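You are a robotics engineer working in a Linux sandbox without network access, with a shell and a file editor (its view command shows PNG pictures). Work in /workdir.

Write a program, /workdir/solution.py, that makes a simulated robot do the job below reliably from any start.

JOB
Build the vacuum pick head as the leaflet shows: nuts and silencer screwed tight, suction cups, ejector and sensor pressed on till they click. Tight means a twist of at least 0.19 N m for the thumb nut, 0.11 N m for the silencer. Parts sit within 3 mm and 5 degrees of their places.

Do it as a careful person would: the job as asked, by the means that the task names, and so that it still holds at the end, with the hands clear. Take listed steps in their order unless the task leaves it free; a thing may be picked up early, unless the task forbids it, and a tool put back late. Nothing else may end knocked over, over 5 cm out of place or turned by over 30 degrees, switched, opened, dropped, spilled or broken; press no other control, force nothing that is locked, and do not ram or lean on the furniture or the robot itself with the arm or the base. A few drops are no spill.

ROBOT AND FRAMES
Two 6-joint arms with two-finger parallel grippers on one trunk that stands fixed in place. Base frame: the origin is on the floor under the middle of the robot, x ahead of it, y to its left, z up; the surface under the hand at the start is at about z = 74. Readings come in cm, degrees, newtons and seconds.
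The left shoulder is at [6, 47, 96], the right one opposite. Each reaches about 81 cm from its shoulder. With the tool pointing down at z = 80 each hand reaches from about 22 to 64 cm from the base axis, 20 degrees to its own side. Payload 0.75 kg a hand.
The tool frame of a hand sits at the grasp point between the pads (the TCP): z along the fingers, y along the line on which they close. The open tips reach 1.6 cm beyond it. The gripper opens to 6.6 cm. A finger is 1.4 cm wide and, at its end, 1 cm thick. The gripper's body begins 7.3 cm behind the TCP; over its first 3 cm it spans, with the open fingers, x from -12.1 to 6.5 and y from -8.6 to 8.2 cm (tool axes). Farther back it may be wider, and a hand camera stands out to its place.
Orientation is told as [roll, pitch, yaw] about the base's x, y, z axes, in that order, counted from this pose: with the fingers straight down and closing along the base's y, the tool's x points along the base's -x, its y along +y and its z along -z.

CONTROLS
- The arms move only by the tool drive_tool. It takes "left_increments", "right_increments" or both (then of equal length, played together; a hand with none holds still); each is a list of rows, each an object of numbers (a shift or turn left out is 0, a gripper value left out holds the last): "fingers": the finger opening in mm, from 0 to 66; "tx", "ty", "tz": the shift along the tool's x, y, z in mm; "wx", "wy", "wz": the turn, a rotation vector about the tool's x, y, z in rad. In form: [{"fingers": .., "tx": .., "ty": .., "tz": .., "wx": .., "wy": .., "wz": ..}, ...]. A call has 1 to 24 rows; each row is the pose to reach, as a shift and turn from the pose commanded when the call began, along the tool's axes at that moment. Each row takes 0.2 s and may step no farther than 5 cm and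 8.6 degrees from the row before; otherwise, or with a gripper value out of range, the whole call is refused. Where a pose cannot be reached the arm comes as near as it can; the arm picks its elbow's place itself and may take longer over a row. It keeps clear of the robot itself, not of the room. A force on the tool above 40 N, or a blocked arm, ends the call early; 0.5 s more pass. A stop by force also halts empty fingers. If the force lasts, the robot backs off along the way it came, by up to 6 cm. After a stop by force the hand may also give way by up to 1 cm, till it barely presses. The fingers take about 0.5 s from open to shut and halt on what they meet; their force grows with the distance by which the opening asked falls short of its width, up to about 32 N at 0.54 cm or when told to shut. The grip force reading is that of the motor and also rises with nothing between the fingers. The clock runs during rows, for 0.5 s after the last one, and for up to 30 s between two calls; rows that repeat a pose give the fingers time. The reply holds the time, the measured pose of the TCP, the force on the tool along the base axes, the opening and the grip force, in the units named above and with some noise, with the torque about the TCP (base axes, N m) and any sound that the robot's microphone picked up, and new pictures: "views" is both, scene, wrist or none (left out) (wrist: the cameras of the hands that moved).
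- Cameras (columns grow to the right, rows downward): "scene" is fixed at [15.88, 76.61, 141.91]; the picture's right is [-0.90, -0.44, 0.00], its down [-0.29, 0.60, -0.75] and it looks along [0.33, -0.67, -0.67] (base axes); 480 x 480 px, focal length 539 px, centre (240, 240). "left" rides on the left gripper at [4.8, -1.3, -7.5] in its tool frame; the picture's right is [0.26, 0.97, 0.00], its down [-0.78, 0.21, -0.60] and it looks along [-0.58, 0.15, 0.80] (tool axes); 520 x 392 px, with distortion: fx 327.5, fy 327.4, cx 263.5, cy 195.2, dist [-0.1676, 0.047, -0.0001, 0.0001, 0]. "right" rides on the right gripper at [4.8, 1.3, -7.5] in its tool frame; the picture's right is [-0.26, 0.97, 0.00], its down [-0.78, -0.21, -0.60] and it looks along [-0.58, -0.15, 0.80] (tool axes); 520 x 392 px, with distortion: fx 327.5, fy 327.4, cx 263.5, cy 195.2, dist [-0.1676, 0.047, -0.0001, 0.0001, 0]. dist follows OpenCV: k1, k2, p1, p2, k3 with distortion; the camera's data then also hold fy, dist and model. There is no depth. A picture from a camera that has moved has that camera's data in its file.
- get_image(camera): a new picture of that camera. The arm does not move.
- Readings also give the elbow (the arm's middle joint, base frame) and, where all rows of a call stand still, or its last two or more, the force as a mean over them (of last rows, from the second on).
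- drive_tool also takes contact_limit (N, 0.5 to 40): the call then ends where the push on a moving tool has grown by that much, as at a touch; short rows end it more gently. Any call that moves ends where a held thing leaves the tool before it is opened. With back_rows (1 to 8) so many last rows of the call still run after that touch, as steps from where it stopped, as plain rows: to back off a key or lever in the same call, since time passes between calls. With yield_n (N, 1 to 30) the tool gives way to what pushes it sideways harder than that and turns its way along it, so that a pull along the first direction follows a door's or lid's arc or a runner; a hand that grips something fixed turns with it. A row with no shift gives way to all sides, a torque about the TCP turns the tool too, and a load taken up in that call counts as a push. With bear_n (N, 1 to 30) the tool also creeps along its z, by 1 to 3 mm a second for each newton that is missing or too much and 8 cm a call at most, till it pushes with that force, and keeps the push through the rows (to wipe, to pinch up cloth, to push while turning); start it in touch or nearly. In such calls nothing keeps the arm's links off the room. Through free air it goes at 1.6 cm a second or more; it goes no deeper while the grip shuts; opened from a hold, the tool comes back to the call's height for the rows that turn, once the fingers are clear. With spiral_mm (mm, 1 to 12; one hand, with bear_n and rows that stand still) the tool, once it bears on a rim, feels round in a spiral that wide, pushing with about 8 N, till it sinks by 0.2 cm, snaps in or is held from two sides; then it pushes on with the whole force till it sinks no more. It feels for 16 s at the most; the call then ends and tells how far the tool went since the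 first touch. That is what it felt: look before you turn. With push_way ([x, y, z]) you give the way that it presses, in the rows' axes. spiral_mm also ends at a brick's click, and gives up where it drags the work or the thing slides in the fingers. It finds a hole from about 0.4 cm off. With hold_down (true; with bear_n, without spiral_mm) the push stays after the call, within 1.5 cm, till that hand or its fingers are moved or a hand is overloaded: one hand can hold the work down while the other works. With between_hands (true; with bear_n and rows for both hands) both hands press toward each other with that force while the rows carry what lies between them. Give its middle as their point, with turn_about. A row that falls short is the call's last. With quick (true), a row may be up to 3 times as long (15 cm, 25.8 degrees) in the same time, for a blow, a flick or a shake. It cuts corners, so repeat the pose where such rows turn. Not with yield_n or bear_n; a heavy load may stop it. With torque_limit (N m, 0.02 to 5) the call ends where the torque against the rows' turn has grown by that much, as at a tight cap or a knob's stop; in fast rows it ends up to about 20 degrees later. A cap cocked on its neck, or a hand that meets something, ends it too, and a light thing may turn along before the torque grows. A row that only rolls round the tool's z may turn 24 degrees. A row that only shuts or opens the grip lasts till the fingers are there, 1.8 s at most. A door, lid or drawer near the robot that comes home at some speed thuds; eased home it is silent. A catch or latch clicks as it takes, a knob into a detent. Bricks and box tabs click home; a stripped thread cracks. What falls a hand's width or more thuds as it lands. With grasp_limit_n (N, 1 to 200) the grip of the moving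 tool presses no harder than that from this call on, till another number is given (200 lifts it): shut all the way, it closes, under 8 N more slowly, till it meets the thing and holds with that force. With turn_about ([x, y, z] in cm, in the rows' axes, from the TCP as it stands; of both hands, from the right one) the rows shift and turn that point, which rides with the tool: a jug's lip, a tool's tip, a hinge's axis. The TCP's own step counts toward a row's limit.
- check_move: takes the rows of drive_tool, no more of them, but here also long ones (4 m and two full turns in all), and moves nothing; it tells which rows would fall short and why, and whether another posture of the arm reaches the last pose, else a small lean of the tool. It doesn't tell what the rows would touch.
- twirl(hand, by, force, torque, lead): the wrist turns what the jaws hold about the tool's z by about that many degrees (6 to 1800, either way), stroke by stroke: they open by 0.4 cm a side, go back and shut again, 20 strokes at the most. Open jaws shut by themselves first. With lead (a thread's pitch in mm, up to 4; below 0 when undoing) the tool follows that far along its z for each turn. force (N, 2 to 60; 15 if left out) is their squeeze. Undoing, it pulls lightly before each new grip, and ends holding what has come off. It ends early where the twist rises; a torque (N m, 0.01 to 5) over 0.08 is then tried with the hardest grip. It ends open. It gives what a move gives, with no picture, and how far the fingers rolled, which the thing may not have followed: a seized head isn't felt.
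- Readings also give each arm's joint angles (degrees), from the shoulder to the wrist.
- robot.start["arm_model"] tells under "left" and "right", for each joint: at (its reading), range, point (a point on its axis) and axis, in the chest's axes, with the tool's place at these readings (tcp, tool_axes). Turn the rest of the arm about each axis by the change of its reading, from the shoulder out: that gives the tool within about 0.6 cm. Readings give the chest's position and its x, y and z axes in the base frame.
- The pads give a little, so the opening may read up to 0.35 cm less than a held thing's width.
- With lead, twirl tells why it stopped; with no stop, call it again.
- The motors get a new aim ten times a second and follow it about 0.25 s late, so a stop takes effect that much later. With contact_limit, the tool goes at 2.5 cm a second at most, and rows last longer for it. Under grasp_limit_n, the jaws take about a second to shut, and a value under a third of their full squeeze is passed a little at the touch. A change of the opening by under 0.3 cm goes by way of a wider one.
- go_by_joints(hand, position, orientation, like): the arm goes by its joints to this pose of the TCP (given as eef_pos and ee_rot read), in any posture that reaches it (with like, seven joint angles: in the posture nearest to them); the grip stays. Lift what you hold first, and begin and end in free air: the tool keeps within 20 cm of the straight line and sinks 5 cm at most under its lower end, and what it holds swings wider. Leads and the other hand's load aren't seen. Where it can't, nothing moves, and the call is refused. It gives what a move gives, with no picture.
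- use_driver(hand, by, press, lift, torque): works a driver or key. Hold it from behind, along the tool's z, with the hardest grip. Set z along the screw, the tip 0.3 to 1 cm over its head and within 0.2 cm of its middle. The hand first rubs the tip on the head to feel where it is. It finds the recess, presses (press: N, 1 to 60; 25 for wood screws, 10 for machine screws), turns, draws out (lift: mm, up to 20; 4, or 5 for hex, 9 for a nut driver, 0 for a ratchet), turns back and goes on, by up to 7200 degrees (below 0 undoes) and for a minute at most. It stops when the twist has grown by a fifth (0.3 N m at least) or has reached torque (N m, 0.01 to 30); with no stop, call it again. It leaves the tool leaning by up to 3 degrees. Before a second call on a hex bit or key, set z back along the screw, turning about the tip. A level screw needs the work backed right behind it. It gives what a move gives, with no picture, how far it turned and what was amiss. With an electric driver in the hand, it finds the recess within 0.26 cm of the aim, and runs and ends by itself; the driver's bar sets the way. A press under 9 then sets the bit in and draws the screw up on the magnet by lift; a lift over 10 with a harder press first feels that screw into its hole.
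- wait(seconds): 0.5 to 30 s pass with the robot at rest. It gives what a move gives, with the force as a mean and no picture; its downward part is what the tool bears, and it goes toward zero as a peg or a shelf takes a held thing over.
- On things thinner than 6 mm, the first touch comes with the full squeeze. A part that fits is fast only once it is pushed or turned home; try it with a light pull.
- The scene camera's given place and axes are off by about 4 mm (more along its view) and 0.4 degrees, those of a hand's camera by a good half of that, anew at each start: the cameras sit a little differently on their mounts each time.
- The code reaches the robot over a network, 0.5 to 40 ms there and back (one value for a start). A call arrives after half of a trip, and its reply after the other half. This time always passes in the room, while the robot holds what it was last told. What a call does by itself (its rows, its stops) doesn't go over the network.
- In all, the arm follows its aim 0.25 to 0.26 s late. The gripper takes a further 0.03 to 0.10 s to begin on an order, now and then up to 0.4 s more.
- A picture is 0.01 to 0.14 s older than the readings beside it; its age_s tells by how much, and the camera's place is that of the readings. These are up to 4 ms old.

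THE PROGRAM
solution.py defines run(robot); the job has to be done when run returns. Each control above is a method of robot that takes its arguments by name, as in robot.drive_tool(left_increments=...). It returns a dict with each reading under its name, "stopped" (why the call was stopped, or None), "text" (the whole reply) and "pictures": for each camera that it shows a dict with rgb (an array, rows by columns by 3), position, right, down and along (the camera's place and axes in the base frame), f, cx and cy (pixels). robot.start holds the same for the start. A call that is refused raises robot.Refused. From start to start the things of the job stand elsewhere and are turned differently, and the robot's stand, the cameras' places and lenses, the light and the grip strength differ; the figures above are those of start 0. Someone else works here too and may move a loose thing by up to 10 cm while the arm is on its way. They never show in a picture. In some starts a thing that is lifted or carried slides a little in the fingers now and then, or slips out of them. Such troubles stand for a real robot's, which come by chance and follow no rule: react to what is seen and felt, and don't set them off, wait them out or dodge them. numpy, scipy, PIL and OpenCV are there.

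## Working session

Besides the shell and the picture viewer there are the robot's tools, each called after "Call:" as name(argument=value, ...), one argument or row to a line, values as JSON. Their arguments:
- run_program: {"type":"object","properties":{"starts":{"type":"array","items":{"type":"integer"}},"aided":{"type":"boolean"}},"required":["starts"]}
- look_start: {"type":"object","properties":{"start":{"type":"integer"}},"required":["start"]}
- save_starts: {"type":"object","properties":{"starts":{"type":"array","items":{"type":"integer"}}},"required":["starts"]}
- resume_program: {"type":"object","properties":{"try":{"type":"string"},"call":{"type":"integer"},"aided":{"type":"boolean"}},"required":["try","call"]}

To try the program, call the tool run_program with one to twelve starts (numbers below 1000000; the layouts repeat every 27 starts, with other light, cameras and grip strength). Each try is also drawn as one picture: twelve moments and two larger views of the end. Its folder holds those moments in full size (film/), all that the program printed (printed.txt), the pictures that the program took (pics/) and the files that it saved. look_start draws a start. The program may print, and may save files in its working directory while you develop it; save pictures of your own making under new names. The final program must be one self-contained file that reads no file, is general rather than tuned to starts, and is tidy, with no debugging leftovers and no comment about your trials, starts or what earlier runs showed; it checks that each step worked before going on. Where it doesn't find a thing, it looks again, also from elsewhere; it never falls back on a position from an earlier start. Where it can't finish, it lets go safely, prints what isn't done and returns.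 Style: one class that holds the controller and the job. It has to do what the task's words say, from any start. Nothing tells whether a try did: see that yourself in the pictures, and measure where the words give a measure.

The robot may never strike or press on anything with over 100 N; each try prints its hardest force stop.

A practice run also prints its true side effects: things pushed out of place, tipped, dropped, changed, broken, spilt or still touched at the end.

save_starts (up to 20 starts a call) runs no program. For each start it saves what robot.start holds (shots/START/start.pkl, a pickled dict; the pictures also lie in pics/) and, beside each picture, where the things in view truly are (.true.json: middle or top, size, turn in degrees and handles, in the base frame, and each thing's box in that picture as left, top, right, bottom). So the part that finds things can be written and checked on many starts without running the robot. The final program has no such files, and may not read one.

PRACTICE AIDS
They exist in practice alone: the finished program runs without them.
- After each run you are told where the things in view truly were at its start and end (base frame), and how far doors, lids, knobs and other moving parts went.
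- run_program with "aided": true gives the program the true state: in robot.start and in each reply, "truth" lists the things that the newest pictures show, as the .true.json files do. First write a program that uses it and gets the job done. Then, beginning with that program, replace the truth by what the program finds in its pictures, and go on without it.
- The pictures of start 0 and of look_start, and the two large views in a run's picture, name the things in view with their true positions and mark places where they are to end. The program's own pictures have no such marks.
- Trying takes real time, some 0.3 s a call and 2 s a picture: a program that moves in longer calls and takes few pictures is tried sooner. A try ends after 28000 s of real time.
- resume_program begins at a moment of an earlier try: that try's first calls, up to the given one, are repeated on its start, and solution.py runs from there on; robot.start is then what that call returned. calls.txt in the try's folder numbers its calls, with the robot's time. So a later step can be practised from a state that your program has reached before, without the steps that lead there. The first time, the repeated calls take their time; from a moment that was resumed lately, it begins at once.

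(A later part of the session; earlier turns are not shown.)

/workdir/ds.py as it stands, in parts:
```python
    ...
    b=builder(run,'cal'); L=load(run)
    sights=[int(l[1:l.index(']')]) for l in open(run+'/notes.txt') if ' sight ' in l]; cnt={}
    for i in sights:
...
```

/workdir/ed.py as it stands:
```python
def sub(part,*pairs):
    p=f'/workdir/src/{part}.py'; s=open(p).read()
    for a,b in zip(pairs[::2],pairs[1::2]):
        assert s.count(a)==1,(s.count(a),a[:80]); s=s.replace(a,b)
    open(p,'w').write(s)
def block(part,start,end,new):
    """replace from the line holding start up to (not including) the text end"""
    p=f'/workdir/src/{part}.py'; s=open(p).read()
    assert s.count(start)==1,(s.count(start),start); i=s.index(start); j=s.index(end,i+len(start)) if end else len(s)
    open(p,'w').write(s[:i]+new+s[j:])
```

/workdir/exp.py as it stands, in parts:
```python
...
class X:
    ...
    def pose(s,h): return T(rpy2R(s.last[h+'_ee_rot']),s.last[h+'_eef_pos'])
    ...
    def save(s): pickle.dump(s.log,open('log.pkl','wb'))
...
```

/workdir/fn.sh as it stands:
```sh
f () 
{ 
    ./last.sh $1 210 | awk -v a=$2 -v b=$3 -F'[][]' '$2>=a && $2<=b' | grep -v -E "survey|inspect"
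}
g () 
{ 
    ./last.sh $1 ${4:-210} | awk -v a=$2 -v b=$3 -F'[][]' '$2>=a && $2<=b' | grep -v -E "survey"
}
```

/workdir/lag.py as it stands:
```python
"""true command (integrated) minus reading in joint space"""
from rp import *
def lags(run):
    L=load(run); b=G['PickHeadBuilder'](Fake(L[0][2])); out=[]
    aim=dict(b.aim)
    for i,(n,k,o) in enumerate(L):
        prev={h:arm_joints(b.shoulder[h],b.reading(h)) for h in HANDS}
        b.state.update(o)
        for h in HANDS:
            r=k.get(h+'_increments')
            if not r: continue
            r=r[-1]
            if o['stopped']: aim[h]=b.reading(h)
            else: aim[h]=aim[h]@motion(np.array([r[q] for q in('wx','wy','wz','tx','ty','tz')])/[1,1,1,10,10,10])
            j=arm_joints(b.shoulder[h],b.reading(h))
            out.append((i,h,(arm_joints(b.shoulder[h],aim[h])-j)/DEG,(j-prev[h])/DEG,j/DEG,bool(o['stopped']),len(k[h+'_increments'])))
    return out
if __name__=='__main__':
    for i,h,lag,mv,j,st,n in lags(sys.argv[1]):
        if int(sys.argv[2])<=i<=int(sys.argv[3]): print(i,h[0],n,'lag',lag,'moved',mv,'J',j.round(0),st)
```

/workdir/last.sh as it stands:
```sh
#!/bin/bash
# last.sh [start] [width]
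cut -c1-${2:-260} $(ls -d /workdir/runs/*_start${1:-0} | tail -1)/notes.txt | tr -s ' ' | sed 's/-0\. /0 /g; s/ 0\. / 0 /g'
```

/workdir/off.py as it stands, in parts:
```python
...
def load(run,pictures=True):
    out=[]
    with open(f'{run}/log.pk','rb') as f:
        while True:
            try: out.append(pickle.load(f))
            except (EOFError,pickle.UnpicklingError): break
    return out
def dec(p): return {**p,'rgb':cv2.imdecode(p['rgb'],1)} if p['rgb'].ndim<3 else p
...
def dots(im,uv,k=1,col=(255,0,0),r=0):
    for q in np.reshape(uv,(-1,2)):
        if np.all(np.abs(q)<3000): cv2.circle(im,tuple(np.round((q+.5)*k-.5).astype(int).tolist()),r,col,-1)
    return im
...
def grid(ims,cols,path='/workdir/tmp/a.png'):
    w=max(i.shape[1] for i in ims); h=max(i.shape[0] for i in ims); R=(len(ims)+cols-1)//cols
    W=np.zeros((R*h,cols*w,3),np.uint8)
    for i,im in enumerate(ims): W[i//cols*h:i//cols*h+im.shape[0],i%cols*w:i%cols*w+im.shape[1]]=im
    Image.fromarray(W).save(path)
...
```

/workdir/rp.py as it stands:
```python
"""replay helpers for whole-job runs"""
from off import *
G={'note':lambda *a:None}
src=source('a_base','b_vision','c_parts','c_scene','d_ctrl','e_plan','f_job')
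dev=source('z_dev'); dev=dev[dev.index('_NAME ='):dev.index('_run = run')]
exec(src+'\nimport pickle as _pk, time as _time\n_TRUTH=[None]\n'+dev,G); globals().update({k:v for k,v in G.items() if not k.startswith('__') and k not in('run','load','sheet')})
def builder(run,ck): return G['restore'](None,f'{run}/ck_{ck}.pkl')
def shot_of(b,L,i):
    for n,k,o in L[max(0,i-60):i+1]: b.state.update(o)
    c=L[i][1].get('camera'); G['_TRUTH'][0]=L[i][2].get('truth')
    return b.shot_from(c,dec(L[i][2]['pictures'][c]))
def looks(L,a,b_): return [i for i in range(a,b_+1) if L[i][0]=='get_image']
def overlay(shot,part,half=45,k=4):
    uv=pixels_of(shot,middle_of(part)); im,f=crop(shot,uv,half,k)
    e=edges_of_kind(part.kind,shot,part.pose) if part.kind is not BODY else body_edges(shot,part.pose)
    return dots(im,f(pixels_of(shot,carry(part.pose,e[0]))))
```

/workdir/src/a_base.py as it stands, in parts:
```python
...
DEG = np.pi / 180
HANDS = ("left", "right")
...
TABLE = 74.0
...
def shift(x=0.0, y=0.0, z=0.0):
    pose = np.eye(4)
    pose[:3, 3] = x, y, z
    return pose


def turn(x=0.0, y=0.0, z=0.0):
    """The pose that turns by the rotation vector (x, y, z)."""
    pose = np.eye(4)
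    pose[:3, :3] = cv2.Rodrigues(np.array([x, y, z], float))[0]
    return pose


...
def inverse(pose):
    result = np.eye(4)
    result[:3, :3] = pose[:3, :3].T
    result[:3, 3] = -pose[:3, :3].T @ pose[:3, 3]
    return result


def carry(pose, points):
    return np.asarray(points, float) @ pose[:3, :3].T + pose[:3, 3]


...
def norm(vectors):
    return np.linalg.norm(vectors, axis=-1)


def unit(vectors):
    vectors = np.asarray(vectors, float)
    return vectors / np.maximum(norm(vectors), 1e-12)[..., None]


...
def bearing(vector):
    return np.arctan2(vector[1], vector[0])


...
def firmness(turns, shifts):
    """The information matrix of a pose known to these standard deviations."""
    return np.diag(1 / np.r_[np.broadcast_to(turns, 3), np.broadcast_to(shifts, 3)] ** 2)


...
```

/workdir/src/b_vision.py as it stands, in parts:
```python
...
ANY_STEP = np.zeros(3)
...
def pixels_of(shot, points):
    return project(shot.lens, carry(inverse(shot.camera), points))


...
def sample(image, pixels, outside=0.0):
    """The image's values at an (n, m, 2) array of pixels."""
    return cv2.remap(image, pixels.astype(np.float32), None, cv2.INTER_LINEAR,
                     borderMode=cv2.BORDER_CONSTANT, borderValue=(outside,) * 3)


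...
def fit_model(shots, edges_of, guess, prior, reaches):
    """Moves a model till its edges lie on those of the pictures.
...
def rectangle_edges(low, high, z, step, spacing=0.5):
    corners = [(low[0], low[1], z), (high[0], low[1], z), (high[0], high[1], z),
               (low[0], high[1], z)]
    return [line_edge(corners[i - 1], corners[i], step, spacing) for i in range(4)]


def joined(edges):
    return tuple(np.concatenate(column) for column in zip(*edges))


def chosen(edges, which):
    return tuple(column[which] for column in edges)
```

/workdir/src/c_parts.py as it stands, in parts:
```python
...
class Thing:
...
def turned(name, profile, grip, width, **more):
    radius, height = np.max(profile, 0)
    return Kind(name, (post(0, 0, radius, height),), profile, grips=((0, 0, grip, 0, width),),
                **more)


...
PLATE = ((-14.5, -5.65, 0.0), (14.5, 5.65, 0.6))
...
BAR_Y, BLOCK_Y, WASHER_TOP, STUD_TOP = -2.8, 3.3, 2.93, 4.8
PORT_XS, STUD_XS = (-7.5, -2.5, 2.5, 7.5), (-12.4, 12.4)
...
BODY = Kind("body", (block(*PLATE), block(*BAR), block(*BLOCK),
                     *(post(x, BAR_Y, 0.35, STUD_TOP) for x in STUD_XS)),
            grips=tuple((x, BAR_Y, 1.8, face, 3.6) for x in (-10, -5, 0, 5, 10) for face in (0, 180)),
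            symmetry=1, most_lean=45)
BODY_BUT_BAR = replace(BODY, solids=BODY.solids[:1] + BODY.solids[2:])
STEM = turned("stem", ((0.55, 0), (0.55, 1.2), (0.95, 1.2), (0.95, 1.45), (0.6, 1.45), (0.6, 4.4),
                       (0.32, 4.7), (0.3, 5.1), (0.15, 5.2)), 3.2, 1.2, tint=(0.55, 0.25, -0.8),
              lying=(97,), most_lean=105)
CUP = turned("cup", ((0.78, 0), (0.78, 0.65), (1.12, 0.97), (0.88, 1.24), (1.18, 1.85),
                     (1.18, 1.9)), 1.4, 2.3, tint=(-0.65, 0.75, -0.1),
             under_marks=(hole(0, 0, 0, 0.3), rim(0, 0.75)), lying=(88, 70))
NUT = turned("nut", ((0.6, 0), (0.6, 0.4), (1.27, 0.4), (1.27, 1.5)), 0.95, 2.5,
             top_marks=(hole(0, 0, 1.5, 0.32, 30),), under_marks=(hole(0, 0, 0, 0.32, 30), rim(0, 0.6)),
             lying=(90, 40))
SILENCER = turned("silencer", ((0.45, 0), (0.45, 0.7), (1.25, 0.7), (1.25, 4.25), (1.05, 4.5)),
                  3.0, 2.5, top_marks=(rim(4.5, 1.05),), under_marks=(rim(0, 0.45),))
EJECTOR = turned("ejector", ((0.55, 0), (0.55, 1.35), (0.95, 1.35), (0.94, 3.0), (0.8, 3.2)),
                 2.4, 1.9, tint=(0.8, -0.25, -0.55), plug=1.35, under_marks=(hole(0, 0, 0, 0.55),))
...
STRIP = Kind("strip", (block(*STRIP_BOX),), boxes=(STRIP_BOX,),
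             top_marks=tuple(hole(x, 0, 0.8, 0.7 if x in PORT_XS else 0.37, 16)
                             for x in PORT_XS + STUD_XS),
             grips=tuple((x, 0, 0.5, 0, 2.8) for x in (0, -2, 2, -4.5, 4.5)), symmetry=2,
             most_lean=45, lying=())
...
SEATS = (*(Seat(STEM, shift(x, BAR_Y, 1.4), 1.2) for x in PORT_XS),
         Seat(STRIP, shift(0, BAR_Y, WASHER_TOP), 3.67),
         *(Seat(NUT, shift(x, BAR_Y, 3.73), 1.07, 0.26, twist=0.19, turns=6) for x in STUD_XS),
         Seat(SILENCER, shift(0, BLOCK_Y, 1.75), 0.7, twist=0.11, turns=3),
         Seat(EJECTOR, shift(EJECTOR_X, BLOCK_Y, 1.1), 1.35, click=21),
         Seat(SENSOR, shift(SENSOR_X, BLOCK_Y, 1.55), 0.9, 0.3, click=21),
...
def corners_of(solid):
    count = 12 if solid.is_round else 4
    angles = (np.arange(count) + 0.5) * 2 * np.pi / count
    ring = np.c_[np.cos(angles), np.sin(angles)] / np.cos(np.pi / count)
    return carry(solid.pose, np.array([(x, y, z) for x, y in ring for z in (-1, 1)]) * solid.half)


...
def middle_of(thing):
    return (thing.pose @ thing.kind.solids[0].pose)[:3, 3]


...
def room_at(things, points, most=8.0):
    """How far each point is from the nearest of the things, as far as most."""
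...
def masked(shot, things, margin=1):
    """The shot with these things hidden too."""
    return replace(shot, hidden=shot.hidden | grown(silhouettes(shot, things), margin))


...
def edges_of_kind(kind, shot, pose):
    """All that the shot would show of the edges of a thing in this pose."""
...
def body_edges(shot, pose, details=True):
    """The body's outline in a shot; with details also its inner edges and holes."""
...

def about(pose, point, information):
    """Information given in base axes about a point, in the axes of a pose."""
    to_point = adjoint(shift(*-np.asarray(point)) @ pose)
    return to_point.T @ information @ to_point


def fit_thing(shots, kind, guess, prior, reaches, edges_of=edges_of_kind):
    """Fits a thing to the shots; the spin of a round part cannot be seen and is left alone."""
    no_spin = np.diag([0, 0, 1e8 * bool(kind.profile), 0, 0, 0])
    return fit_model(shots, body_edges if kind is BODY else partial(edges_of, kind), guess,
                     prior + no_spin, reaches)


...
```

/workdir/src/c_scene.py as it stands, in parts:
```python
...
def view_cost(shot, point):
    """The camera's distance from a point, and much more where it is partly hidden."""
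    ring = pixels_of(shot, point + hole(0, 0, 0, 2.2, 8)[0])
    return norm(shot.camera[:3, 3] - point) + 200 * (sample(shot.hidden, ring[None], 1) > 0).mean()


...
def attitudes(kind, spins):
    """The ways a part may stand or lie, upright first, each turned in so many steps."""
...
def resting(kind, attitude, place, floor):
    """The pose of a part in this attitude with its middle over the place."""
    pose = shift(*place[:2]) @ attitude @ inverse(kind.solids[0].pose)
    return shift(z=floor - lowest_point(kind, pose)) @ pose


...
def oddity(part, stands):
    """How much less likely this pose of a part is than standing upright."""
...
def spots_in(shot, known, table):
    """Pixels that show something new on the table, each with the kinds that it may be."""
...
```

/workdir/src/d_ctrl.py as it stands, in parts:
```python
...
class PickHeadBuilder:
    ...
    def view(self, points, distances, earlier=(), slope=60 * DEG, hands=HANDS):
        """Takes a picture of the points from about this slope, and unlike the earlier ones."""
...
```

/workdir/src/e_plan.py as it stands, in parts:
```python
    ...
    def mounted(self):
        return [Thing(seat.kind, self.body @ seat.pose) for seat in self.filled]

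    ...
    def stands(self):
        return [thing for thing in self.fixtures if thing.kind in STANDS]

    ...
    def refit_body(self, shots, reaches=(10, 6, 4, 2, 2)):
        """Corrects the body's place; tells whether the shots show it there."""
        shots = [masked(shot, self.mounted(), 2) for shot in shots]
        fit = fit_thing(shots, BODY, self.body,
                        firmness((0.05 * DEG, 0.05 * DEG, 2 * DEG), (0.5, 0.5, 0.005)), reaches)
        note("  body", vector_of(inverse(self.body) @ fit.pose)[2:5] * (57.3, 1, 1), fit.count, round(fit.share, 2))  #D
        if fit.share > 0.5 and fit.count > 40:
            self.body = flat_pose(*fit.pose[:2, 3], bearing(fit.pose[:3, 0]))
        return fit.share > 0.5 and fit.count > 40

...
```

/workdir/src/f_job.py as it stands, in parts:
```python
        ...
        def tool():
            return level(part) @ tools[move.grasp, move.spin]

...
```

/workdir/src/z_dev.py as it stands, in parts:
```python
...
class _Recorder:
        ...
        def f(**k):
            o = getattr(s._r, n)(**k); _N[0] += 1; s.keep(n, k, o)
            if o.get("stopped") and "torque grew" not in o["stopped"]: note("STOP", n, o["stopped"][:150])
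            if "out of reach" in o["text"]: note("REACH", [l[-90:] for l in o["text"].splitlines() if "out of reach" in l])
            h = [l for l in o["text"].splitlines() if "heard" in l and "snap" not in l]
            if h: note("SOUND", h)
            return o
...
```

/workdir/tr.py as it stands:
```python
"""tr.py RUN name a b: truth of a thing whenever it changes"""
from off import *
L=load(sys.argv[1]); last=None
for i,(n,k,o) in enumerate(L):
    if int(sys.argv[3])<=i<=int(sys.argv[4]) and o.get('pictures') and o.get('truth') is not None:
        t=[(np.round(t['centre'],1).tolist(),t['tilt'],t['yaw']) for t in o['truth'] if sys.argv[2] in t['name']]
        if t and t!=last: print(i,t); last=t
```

```bash
cd /workdir && python3 - <<'E'
from ed import *
sub('c_parts','''(0.6, 1.45), (0.6, 4.4),
                       (0.32, 4.7), (0.3, 5.1), (0.15, 5.2))''','''(0.6, 1.45), (0.6, 4.25),
                       (0.3, 4.65), (0.28, 5.0), (0.12, 5.2))''',
'''((0.45, 0), (0.45, 0.7), (1.25, 0.7), (1.25, 4.25), (1.05, 4.5)),
                  3.0,''','''((0.45, 0), (0.45, 0.7), (1.0, 0.7), (1.25, 1.1), (1.25, 4.25),
                               (1.05, 4.5)),
                  3.0,''','''(1.18, 1.85),
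                     (1.18, 1.9))''','''(1.19, 1.85),
                     (1.19, 1.9))''')
E
cat > t29.py <<'E'
from rp import *
b=builder('runs/027_start8','7'); L=load('runs/027_start8')
shots=[shot_of(b,L,i) for i in looks(L,818,822)]
def rec(shots,kind,sighting,stands):
    reach = min(0.9 * shots[0].lens[0] / norm(shots[0].camera[:3, 3] - sighting(TABLE)), 16); print(reach)
    for attitude in attitudes(kind, 12):
        floor=TABLE
        middle = sighting(middle_of(Thing(kind, resting(kind, attitude, (0, 0), floor)))[2])
        guess = resting(kind, attitude, middle, floor); tilt=3*DEG
        prior = firmness((tilt, tilt, 20 * DEG), (1, 1,  0.1))
        fit = fit_thing(shots, kind, guess, about(guess, middle, prior),(reach, reach * 0.7, reach * 0.4, 3, 2))
        print(attitude[:3,2],fit.pose[:3,2],middle_of(Thing(kind,fit.pose)),round(fit.share,2),round(oddity(Thing(kind,fit.pose),stands),2))
for px,k in spots_in(shots[0],[],b.table):
    if EJECTOR in k: rec(shots,EJECTOR,partial(on_level,shots[0],px),b.stands())
E
python3 t29.py
```

```text
12.638474818761145
[0. 0. 1.] [-0.07 -0.01  1.  ] [31.79  8.56 75.66] 0.36 0.0
[ 0. -0. -1.] [ 0.03 -0.13 -0.99] [31.79  8.4  75.47] 0.53 0.15
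[ 0. -1.  0.] [-0.13 -0.99 -0.03] [31.95  7.99 74.64] 0.27 0.2
[ 0.5  -0.87  0.  ] [ 0.62 -0.77 -0.14] [31.57  8.8  75.48] 0.42 0.2
[ 0.87 -0.5   0.  ] [ 0.87 -0.48 -0.04] [31.96  8.39 75.35] 0.31 0.2
[ 1. -0.  0.] [ 0.97  0.23 -0.04] [32.06  8.64 75.04] 0.33 0.12
[0.87 0.5  0.  ] [ 0.77  0.64 -0.01] [31.4   8.01 74.99] 0.78 0.12
[0.5  0.87 0.  ] [ 0.7   0.72 -0.04] [31.46  7.95 75.  ] 0.85 0.12
[0. 1. 0.] [ 0.27  0.96 -0.02] [31.95  7.82 74.92] 0.33 0.12
[-0.5   0.87  0.  ] [-0.6   0.8  -0.06] [32.23  7.88 75.01] 0.37 0.12
[-0.87  0.5   0.  ] [-0.73  0.67 -0.16] [32.33  8.03 75.34] 0.4 0.15
[-1.  0.  0.] [-1.   -0.09 -0.03] [32.06  8.5  75.15] 0.16 0.13
[-0.87 -0.5   0.  ] [-0.78 -0.63  0.04] [32.01  8.44 74.91] 0.39 0.12
[-0.5  -0.87  0.  ] [-0.69 -0.72  0.07] [32.19  8.74 74.93] 0.41 0.12
```

```bash
cd /workdir && cat > t30.py <<'E'
from lag import *
A=[]
for run in sorted(glob.glob('runs/027_start*')):
    D=lags(run)
    for hand in HANDS:
        out=[]
        for i,h,lag,mv,j,st,n in D:
            if h!=hand: continue
            if st: break
            out.append((i,lag[2],mv[2],j[2],j[0],n,mv[1],j[1],lag[0],mv[0],lag[4],mv[4]))
        o=np.array(out); f=DEG*303*np.sin((o[:,3]-11.3)*DEG/2); big=np.abs(o[:,2])>.3
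        y=(o[:,1]-.35*np.sign(o[:,2]))*f; X=np.c_[np.cos(o[:,4]*DEG),np.sin(o[:,4]*DEG),o[:,3]/50]
        r=y-X@np.linalg.lstsq(X[big],y[big],rcond=None)[0]
        A+=[(*o[k],r[k],r[k-1] if k and big[k-1] else np.nan,f[k]) for k in np.flatnonzero(big)]
np.save('tmp/A.npy',np.array(A))
E
python3 t30.py; python3 - <<'E'
import numpy as np
A=np.load('/workdir/tmp/A.npy'); r=A[:,12]
for lo,hi in((28,55),(55,80),(80,130)):
  for a,b in((.3,1),(1,4),(4,200)):
    m=(A[:,3]>lo)&(A[:,3]<=hi)&(np.abs(A[:,2])>a)&(np.abs(A[:,2])<=b); mm=m&np.isfinite(A[:,13])
    print(lo,hi,a,b,m.sum(),'sign-mean %.2f'%(r[m]*np.sign(A[m,2])).mean(),'sd %.2f'%r[m].std(),'pct',np.percentile(np.abs(r[m]),[50,90,99]).round(1),'ac %.2f'%np.corrcoef(r[mm],A[mm,13])[0,1])
E
```

```text
28 55 0.3 1 232 sign-mean -0.30 sd 0.81 pct [0.5 1.4 2.3] ac 0.37
28 55 1 4 200 sign-mean -0.14 sd 0.87 pct [0.6 1.4 2.5] ac 0.34
28 55 4 200 249 sign-mean 0.14 sd 1.02 pct [0.6 1.6 2.6] ac 0.22
55 80 0.3 1 179 sign-mean -0.02 sd 0.81 pct [0.5 1.4 2.1] ac 0.54
55 80 1 4 122 sign-mean 0.09 sd 0.83 pct [0.5 1.3 2.4] ac 0.38
55 80 4 200 358 sign-mean 0.27 sd 0.95 pct [0.6 1.7 2.6] ac 0.25
80 130 0.3 1 215 sign-mean -0.01 sd 0.96 pct [0.7 1.6 2.3] ac 0.53
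80 130 1 4 162 sign-mean 0.05 sd 0.95 pct [0.6 1.5 2.4] ac 0.35
80 130 4 200 747 sign-mean 0.28 sd 1.00 pct [0.6 1.6 2.7] ac 0.13
```

```bash
cd /workdir && . ./fn.sh; for a in "4 416" "12 296" "25 503" "11 629" "6 1046"; do set -- $a; g $1 $2 $2 | grep body | head -1; done; python3 - <<'E'
from rp import *
ims=[]
for s,ck,i in((4,4,416),(12,4,296),(25,5,503),(11,12,629)):
    run=f'runs/027_start{s}'; b=builder(run,ck); L=load(run); sh=shot_of(b,L,i); im=view(sh)
    m=masked(sh,b.mounted(),2); e=body_edges(sh,b.body); px=pixels_of(sh,carry(b.body,e[0])); ok=sample(m.hidden,px[None],1)[0]==0
    ims.append(dots(im,px[ok],r=1)[:300])
grid(ims,2)
E
```

```text
[416] body [-0.2 0 0.19] 10 0.5
[296] body [-0.5 0 -0.12] 24 0.96
[503] body [0.24 0.01 0.15] 23 1.0
[629] body [ 0.6 0.02 -0.18] 28 0.64
[1046] body [0 0.03 -0.01] 27 0.93
```

View /workdir/tmp/a.png

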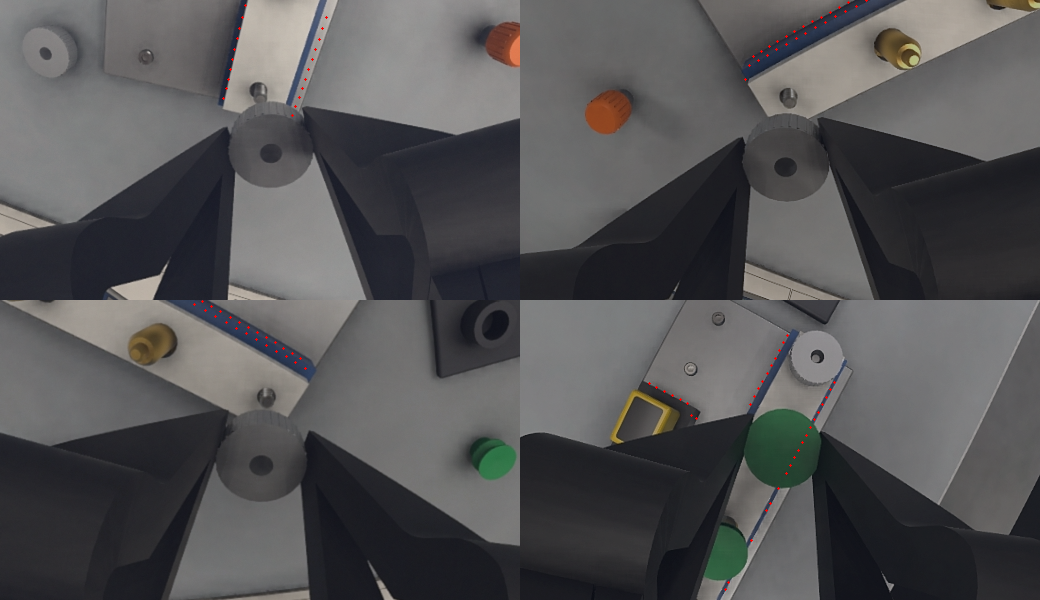

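```bash
cd /workdir && python3 - <<'E'
from ed import *
sub('c_parts','''BODY_BUT_BAR = replace(BODY, solids=BODY.solids[:1] + BODY.solids[2:])
''','''BODY_BUT_BAR = replace(BODY, solids=BODY.solids[:1] + BODY.solids[2:])
BODY_BUT_STUDS = replace(BODY, solids=BODY.solids[:3])
STUD = turned("stud", ((0.3, 0), (0.3, 4.65), (0.2, STUD_TOP)), 0, 0)
''',
'''def about(pose, point, information):''','''def edges_among(things, kind, shot, pose):
    """The edges of a thing that the things round it do not hide."""
    if kind is BODY_BUT_STUDS:
        edges = joined([body_edges(shot, pose), *rectangle_edges(*PLATE, PLATE[1][2], ANY_STEP, 1)])
    else:
        edges = edges_of_kind(kind, shot, pose)
    edges = chosen(edges, sample(shot.hidden, pixels_of(shot, carry(pose, edges[0]))[None], 1)[0] == 0)
    points = carry(pose, edges[0])[:, None]
    rays = points + unit(shot.camera[:3, 3] - points) * np.arange(0.2, 9, 0.4)[:, None]
    return chosen(edges, room_at(things, rays, 0.1).min(1, initial=1) > 0.03)


def assembly_edges(seats, shot, pose):
    """The edges that the body shows with these seats filled."""
    pieces = [(BODY_BUT_STUDS, np.eye(4))] + [(STUD, shift(x, BAR_Y)) for x in STUD_XS]
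    pieces += [(seat.kind, seat.pose) for seat in seats]
    things, sets = [Thing(kind, pose @ place) for kind, place in pieces], []
    for thing, (kind, place) in zip(things, pieces):
        others = [other for other in things if other is not thing or kind is BODY_BUT_STUDS]
        points, tangents, steps = edges_among(others, kind, shot, thing.pose)
        sets.append(chosen((carry(place, points), tangents @ place[:3, :3].T, steps),
                           slice(None, None, 2 if kind.profile else 1)))
    return joined(sets)


def about(pose, point, information):''',
'''    return fit_model(shots, body_edges if kind is BODY else partial(edges_of, kind), guess,
                     prior + no_spin, reaches)''','''    return fit_model(shots, partial(edges_of, kind), guess, prior + no_spin, reaches)''')
sub('e_plan','''        shots = [masked(shot, self.mounted(), 2) for shot in shots]
        fit = fit_thing(shots, BODY, self.body,
                        firmness(''','''        fit = fit_model(shots, partial(assembly_edges, self.filled), self.body,
                        firmness(''')
E
cat > t31.py <<'E'
from rp import *
import re
ims=[]; R=[]
for s in (4,12,25,11,5,17):
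    run=f'runs/027_start{s}'; L=load(run); ck='cal'; kind=None; done=set()
    for l in open(run+'/notes.txt'):
        i=int(l[1:l.index(']')]) if l[0]=='[' else 0
        if ' CK ' in l: ck=l.split()[2]
        if 'FETCH' in l: kind=l.split()[2]
        if '  load ' in l and kind and ck not in done and ck not in('cal','0','1'):
            done.add(ck); b=builder(run,ck); sh=shot_of(b,L,i); H=np.array(re.search(r'H \[(.*?)\]',l)[1].split(),float)
            K=G[kind.upper()]; T=b.tool(sh.hand); sh=masked(sh,[Thing(K,shift(*carry(T,H))@(b.body@shift(*-(b.body[:3,3]*0)) if False else turn(z=bearing(b.body[:3,0]))))],3)
            pr=firmness((0.05 * DEG, 0.05 * DEG, 2 * DEG), (0.5, 0.5, 0.005)); t=time.time()
            f=fit_model([sh],partial(assembly_edges,b.filled),b.body,pr,(10,6,4,2,2)); t=time.time()-t
            o=fit_model([masked(sh,b.mounted(),2)],body_edges,b.body,pr,(10,6,4,2,2))
            seat=SEATS[int(ck)+1].pose[:3,3]
            print(s,ck,kind,'new %d %.2f old %d %.2f'%(f.count,f.share,o.count,o.share),(carry(f.pose,seat)-carry(o.pose,seat))[:2],'%.2fs'%t)
            if (s,ck) in((4,'4'),(11,'12')): ims.append(dots(view(sh),pixels_of(sh,carry(f.pose,assembly_edges(b.filled,sh,f.pose)[0])))[:300])
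grid(ims,2)
E
python3 t31.py | paste - - 
```

```text
4 2 stem new 303 0.89 old 132 0.91 [-0.   -0.01] 0.19s	4 3 strip new 57 0.86 old 48 0.84 [ 0.01 -0.  ] 0.13s
4 4 nut new 43 0.64 old 10 0.50 [-0.11 -0.12] 0.15s	12 2 stem new 71 0.83 old 63 0.91 [ 0. -0.] 0.12s
12 3 stem new 0 0.00 old 0 0.00 [0. 0.] 0.12s	12 4 nut new 100 0.87 old 24 0.96 [0.02 0.03] 0.18s
25 2 stem new 165 0.91 old 96 1.00 [-0.03 -0.01] 0.14s	25 3 strip new 96 1.00 old 94 1.00 [-0.  0.] 0.14s
25 4 nut new 380 0.89 old 104 0.94 [ 0.08 -0.02] 0.28s	25 5 nut new 64 0.93 old 45 0.90 [-0.01  0.02] 0.18s
11 2 stem new 117 0.97 old 98 1.00 [-0.   -0.01] 0.13s	11 3 strip new 85 0.99 old 74 0.99 [ 0. -0.] 0.14s
11 4 strip new 31 0.72 old 21 1.00 [ 0.05 -0.02] 0.15s	11 5 nut new 93 0.85 old 73 0.96 [-0.01  0.02] 0.17s
11 6 silencer new 123 0.90 old 80 1.00 [-0.03  0.  ] 0.22s	11 7 ejector new 215 0.97 old 70 0.97 [0.   0.02] 0.25s
11 8 sensor new 188 0.94 old 68 0.96 [-0.  0.] 0.26s	11 9 cup new 253 0.93 old 54 0.82 [-0.   -0.03] 0.31s
11 10 cup new 286 0.90 old 71 0.91 [-0.  0.] 0.32s	11 11 cup new 268 0.89 old 80 0.99 [-0.    0.07] 0.33s
11 12 cup new 254 0.92 old 28 0.67 [0.02 0.03] 0.36s	5 2 stem new 74 0.90 old 67 0.96 [ 0.01 -0.01] 0.12s
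5 3 strip new 99 1.00 old 99 1.00 [0. 0.] 0.13s	5 4 nut new 100 0.81 old 96 0.93 [0.05 0.06] 0.17s
5 5 nut new 5 0.25 old 0 0.00 [-0.11  0.  ] 0.15s	5 6 nut new 8 0.40 old 5 0.25 [-0.13  0.01] 0.17s
5 7 ejector new 241 0.93 old 99 1.00 [0.   0.01] 0.29s	5 8 sensor new 129 0.87 old 41 1.00 [-0.01 -0.07] 0.24s
5 9 cup new 71 0.78 old 40 0.98 [0.07 0.  ] 0.26s	5 10 cup new 123 0.90 old 65 1.00 [0.   0.01] 0.29s
5 11 cup new 196 0.90 old 90 0.98 [0.02 0.01] 0.33s	5 12 cup new 280 0.93 old 89 1.00 [0.01 0.01] 0.40s
17 2 stem new 167 0.96 old 141 0.99 [-0.01  0.01] 0.14s	17 3 strip new 66 1.00 old 57 1.00 [-0.   -0.01] 0.14s
17 4 strip new 167 0.93 old 55 1.00 [-0.02  0.02] 0.20s	17 5 nut new 87 0.77 old 77 0.97 [0.01 0.01] 0.19s
17 6 nut new 0 0.00 old 0 0.00 [0. 0.] 0.16s	17 7 ejector new 206 0.77 old 98 0.92 [-0.   -0.05] 0.29s
17 8 sensor new 142 0.80 old 98 1.00 [ 0.01 -0.17] 0.32s	17 9 cup new 227 0.84 old 50 0.77 [-0.02 -0.02] 0.31s
17 10 cup new 316 0.85 old 82 0.90 [0.   0.02] 0.34s	17 11 cup new 268 0.89 old 76 0.97 [ 0.   -0.01] 0.36s
17 12 cup new 270 0.90 old 34 0.87 [-0.    0.01] 0.34s	
```

View /workdir/tmp/a.png

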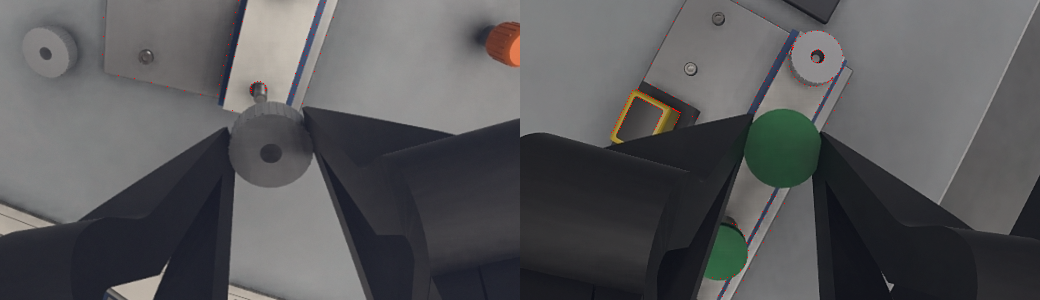

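```bash
cd /workdir && cat > t32.py <<'E'
from rp import *
import collections
R=collections.defaultdict(list)
def sits(b,seat,shots,filled):
    others=[Thing(BODY_BUT_STUDS,b.body)]+[Thing(s.kind,b.body@s.pose) for s in filled if s is not seat]
    fits=[fit_thing(shots,seat.kind,b.body@seat.pose@shift(z=h),firmness(0.7*DEG,(.04,.04,.3)),(6,4,3,2),partial(edges_among,others)) for h in(0,.5*seat.travel,seat.travel)]
    f=max(fits,key=lambda f:f.share); return f.share,f.count,(inverse(b.body@seat.pose)@f.pose)[2,3]
for s in (5,6,8,11,17,20):
    run=f'runs/027_start{s}'; L=load(run)
    for l in open(run+'/notes.txt'):
        if ' CK ' in l and 'cal' not in l:
            i=int(l[1:l.index(']')]); k=int(l.split()[2]); b=builder(run,str(k)); sh=shot_of(b,L,i); b.refit_body([sh])
            R[SEATS[k].kind.name,'present'].append(sits(b,SEATS[k],[sh],b.filled))
            for m in (k+1,k+2):
                if m<14 and view_cost(sh,carry(b.body@SEATS[m].pose,(0,0,1)))<40 and (m==k+1 or SEATS[m].kind is not NUT): R[SEATS[m].kind.name,'absent'].append(sits(b,SEATS[m],[sh],b.filled))
for k in sorted(R):
    v=np.array(R[k]); print(k,len(v),'share',np.percentile(v[:,0],[0,10,50,90,100]),'count',np.percentile(v[:,1],[0,50,100]),'dz',np.percentile(v[:,2],[0,50,100]) if k[1]=='present' else '')
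E
python3 t32.py
```

```text
('cup', 'absent') 29 share [0.   0.   0.02 0.24 0.27] count [ 0.  2. 19.] dz 
('cup', 'present') 19 share [0.94 0.95 1.   1.   1.  ] count [60. 63. 65.] dz [-0.05  0.01  0.12]
('ejector', 'absent') 9 share [0.07 0.09 0.2  0.27 0.28] count [ 5. 14. 25.] dz 
('ejector', 'present') 5 share [0.92 0.94 0.97 1.   1.  ] count [61. 64. 67.] dz [-0.06 -0.06  0.13]
('nut', 'absent') 4 share [0.39 0.39 0.42 0.46 0.48] count [39. 43. 48.] dz 
('nut', 'present') 11 share [0.84 0.86 0.93 0.96 0.96] count [84. 93. 97.] dz [-0.08 -0.02  0.02]
('sensor', 'absent') 9 share [0.07 0.07 0.2  0.24 0.3 ] count [10. 23. 44.] dz 
('sensor', 'present') 5 share [0.96 0.96 0.98 1.   1.  ] count [133. 139. 142.] dz [0.01 0.03 0.08]
('silencer', 'absent') 7 share [0.12 0.13 0.16 0.32 0.35] count [17. 23. 51.] dz 
('silencer', 'present') 5 share [0.91 0.91 0.94 0.98 0.99] count [125. 132. 138.] dz [-0.    0.06  0.08]
('stem', 'absent') 26 share [0.03 0.05 0.16 0.2  0.21] count [ 2.  19.5 26. ] dz 
('stem', 'present') 24 share [0.92 0.94 0.98 1.   1.  ] count [ 84.  97. 102.] dz [-0.08  0.03  0.17]
('strip', 'absent') 10 share [0.22 0.33 0.42 0.63 0.64] count [30. 61. 90.] dz 
('strip', 'present') 6 share [0.93 0.93 0.95 0.98 0.99] count [ 77.  117.5 125. ] dz [-0.06 -0.01  0.01]
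```

```bash
cd /workdir
. ./fn.sh; g 14 184 190 220 | head -5; ./last.sh 14 600 | grep survey | head -1; python3 tr.py runs/027_start14 strip 0 70 | head -3;python3 tr.py runs/027_start14 leaflet 0 70 | head -1; python3 - <<'E'
from rp import *
run='runs/027_start14'; L=load(run); b=builder(run,'3'); print(looks(L,184,189))
ims=[]
for i in looks(L,185,189)[:2]:
    s=shot_of(b,L,i); im=view(s)
    for t in b.fixtures[:1]+[p for p in b.loose if p.kind is STRIP]:
        c=carry(t.pose,corners_of(t.kind.solids[0])); P=np.concatenate([np.linspace(a,bb,80) for a in c for bb in c if np.sum(np.abs(carry(inverse(t.pose@t.kind.solids[0].pose),a)-carry(inverse(t.pose@t.kind.solids[0].pose),bb))>.1)==1]); dots(im,pixels_of(s,P))
        print(t.kind.name,t.pose[:3,3],bearing(t.pose[:3,0])/DEG)
    ims.append(im)
ims.append(dec(L[0][2]['pictures']['scene'])['rgb'][40:432,:330])
grid(ims,3)
E
```

```text
[184] body [-0.14 -0.01 0.01] 268 0.97
[184] sits stem [ 0.07 0.02 -0.03] [0.9 0.9 0.52] 91 true [ 7.5 -3. 4. ] tilt 0 yaw 160
[184] CK 3 clock 318.8 cpu 65
[189] inspect strip [ 73.25 -25.16 74.4 ] str(73,-25,0.0 m0.79)
[189] SWEEP 12 inf 0
[71] survey lea(77,15,0.0 m0.74) ste(47,37,0.1 m0.92) fit(40,-24,-0.1 m0.98) str(53,-25,-0.1 m0.74) str(73,-25,0.0 m0.89) cup(36,26,0.0 m1.00) ste(32,22,-0.0 m0.96) eje(34,-41,-0.2 m0.94) nut(34,-19,0.6 m0.93) sen(29,-5,-0.1 m0.91) cup(57,16,0.1 m0.90) cup(56,25,0.2 m0.89) ste(28,29,-0.1 m0.87) nut(51,3,0.0 m0.81) sil(31,14,-0.0 m0.72) ste(45,37,0.8 m0.67) ste(50,34,0.7 m0.59) cup(47,49,1.2 t87 m0.44)
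0 [([73.8, -24.4, 74.4], 0, 79.0)]
26 [([73.8, -24.4, 74.4], 0, 79.0), ([53.5, -24.5, 74.6], 0, -90.0)]
29 [([73.8, -24.4, 74.4], 0, 79.0)]
67 [([75.5, 15.6, 87.3], 0, -95.0)]
[184, 187, 189]
leaflet [66.8 16.  74. ] -96.0
strip [ 73.25 -25.16  74.  ] 77.9371687996955
leaflet [66.8 16.  74. ] -96.0
strip [ 73.25 -25.16  74.  ] 77.9371687996955
```

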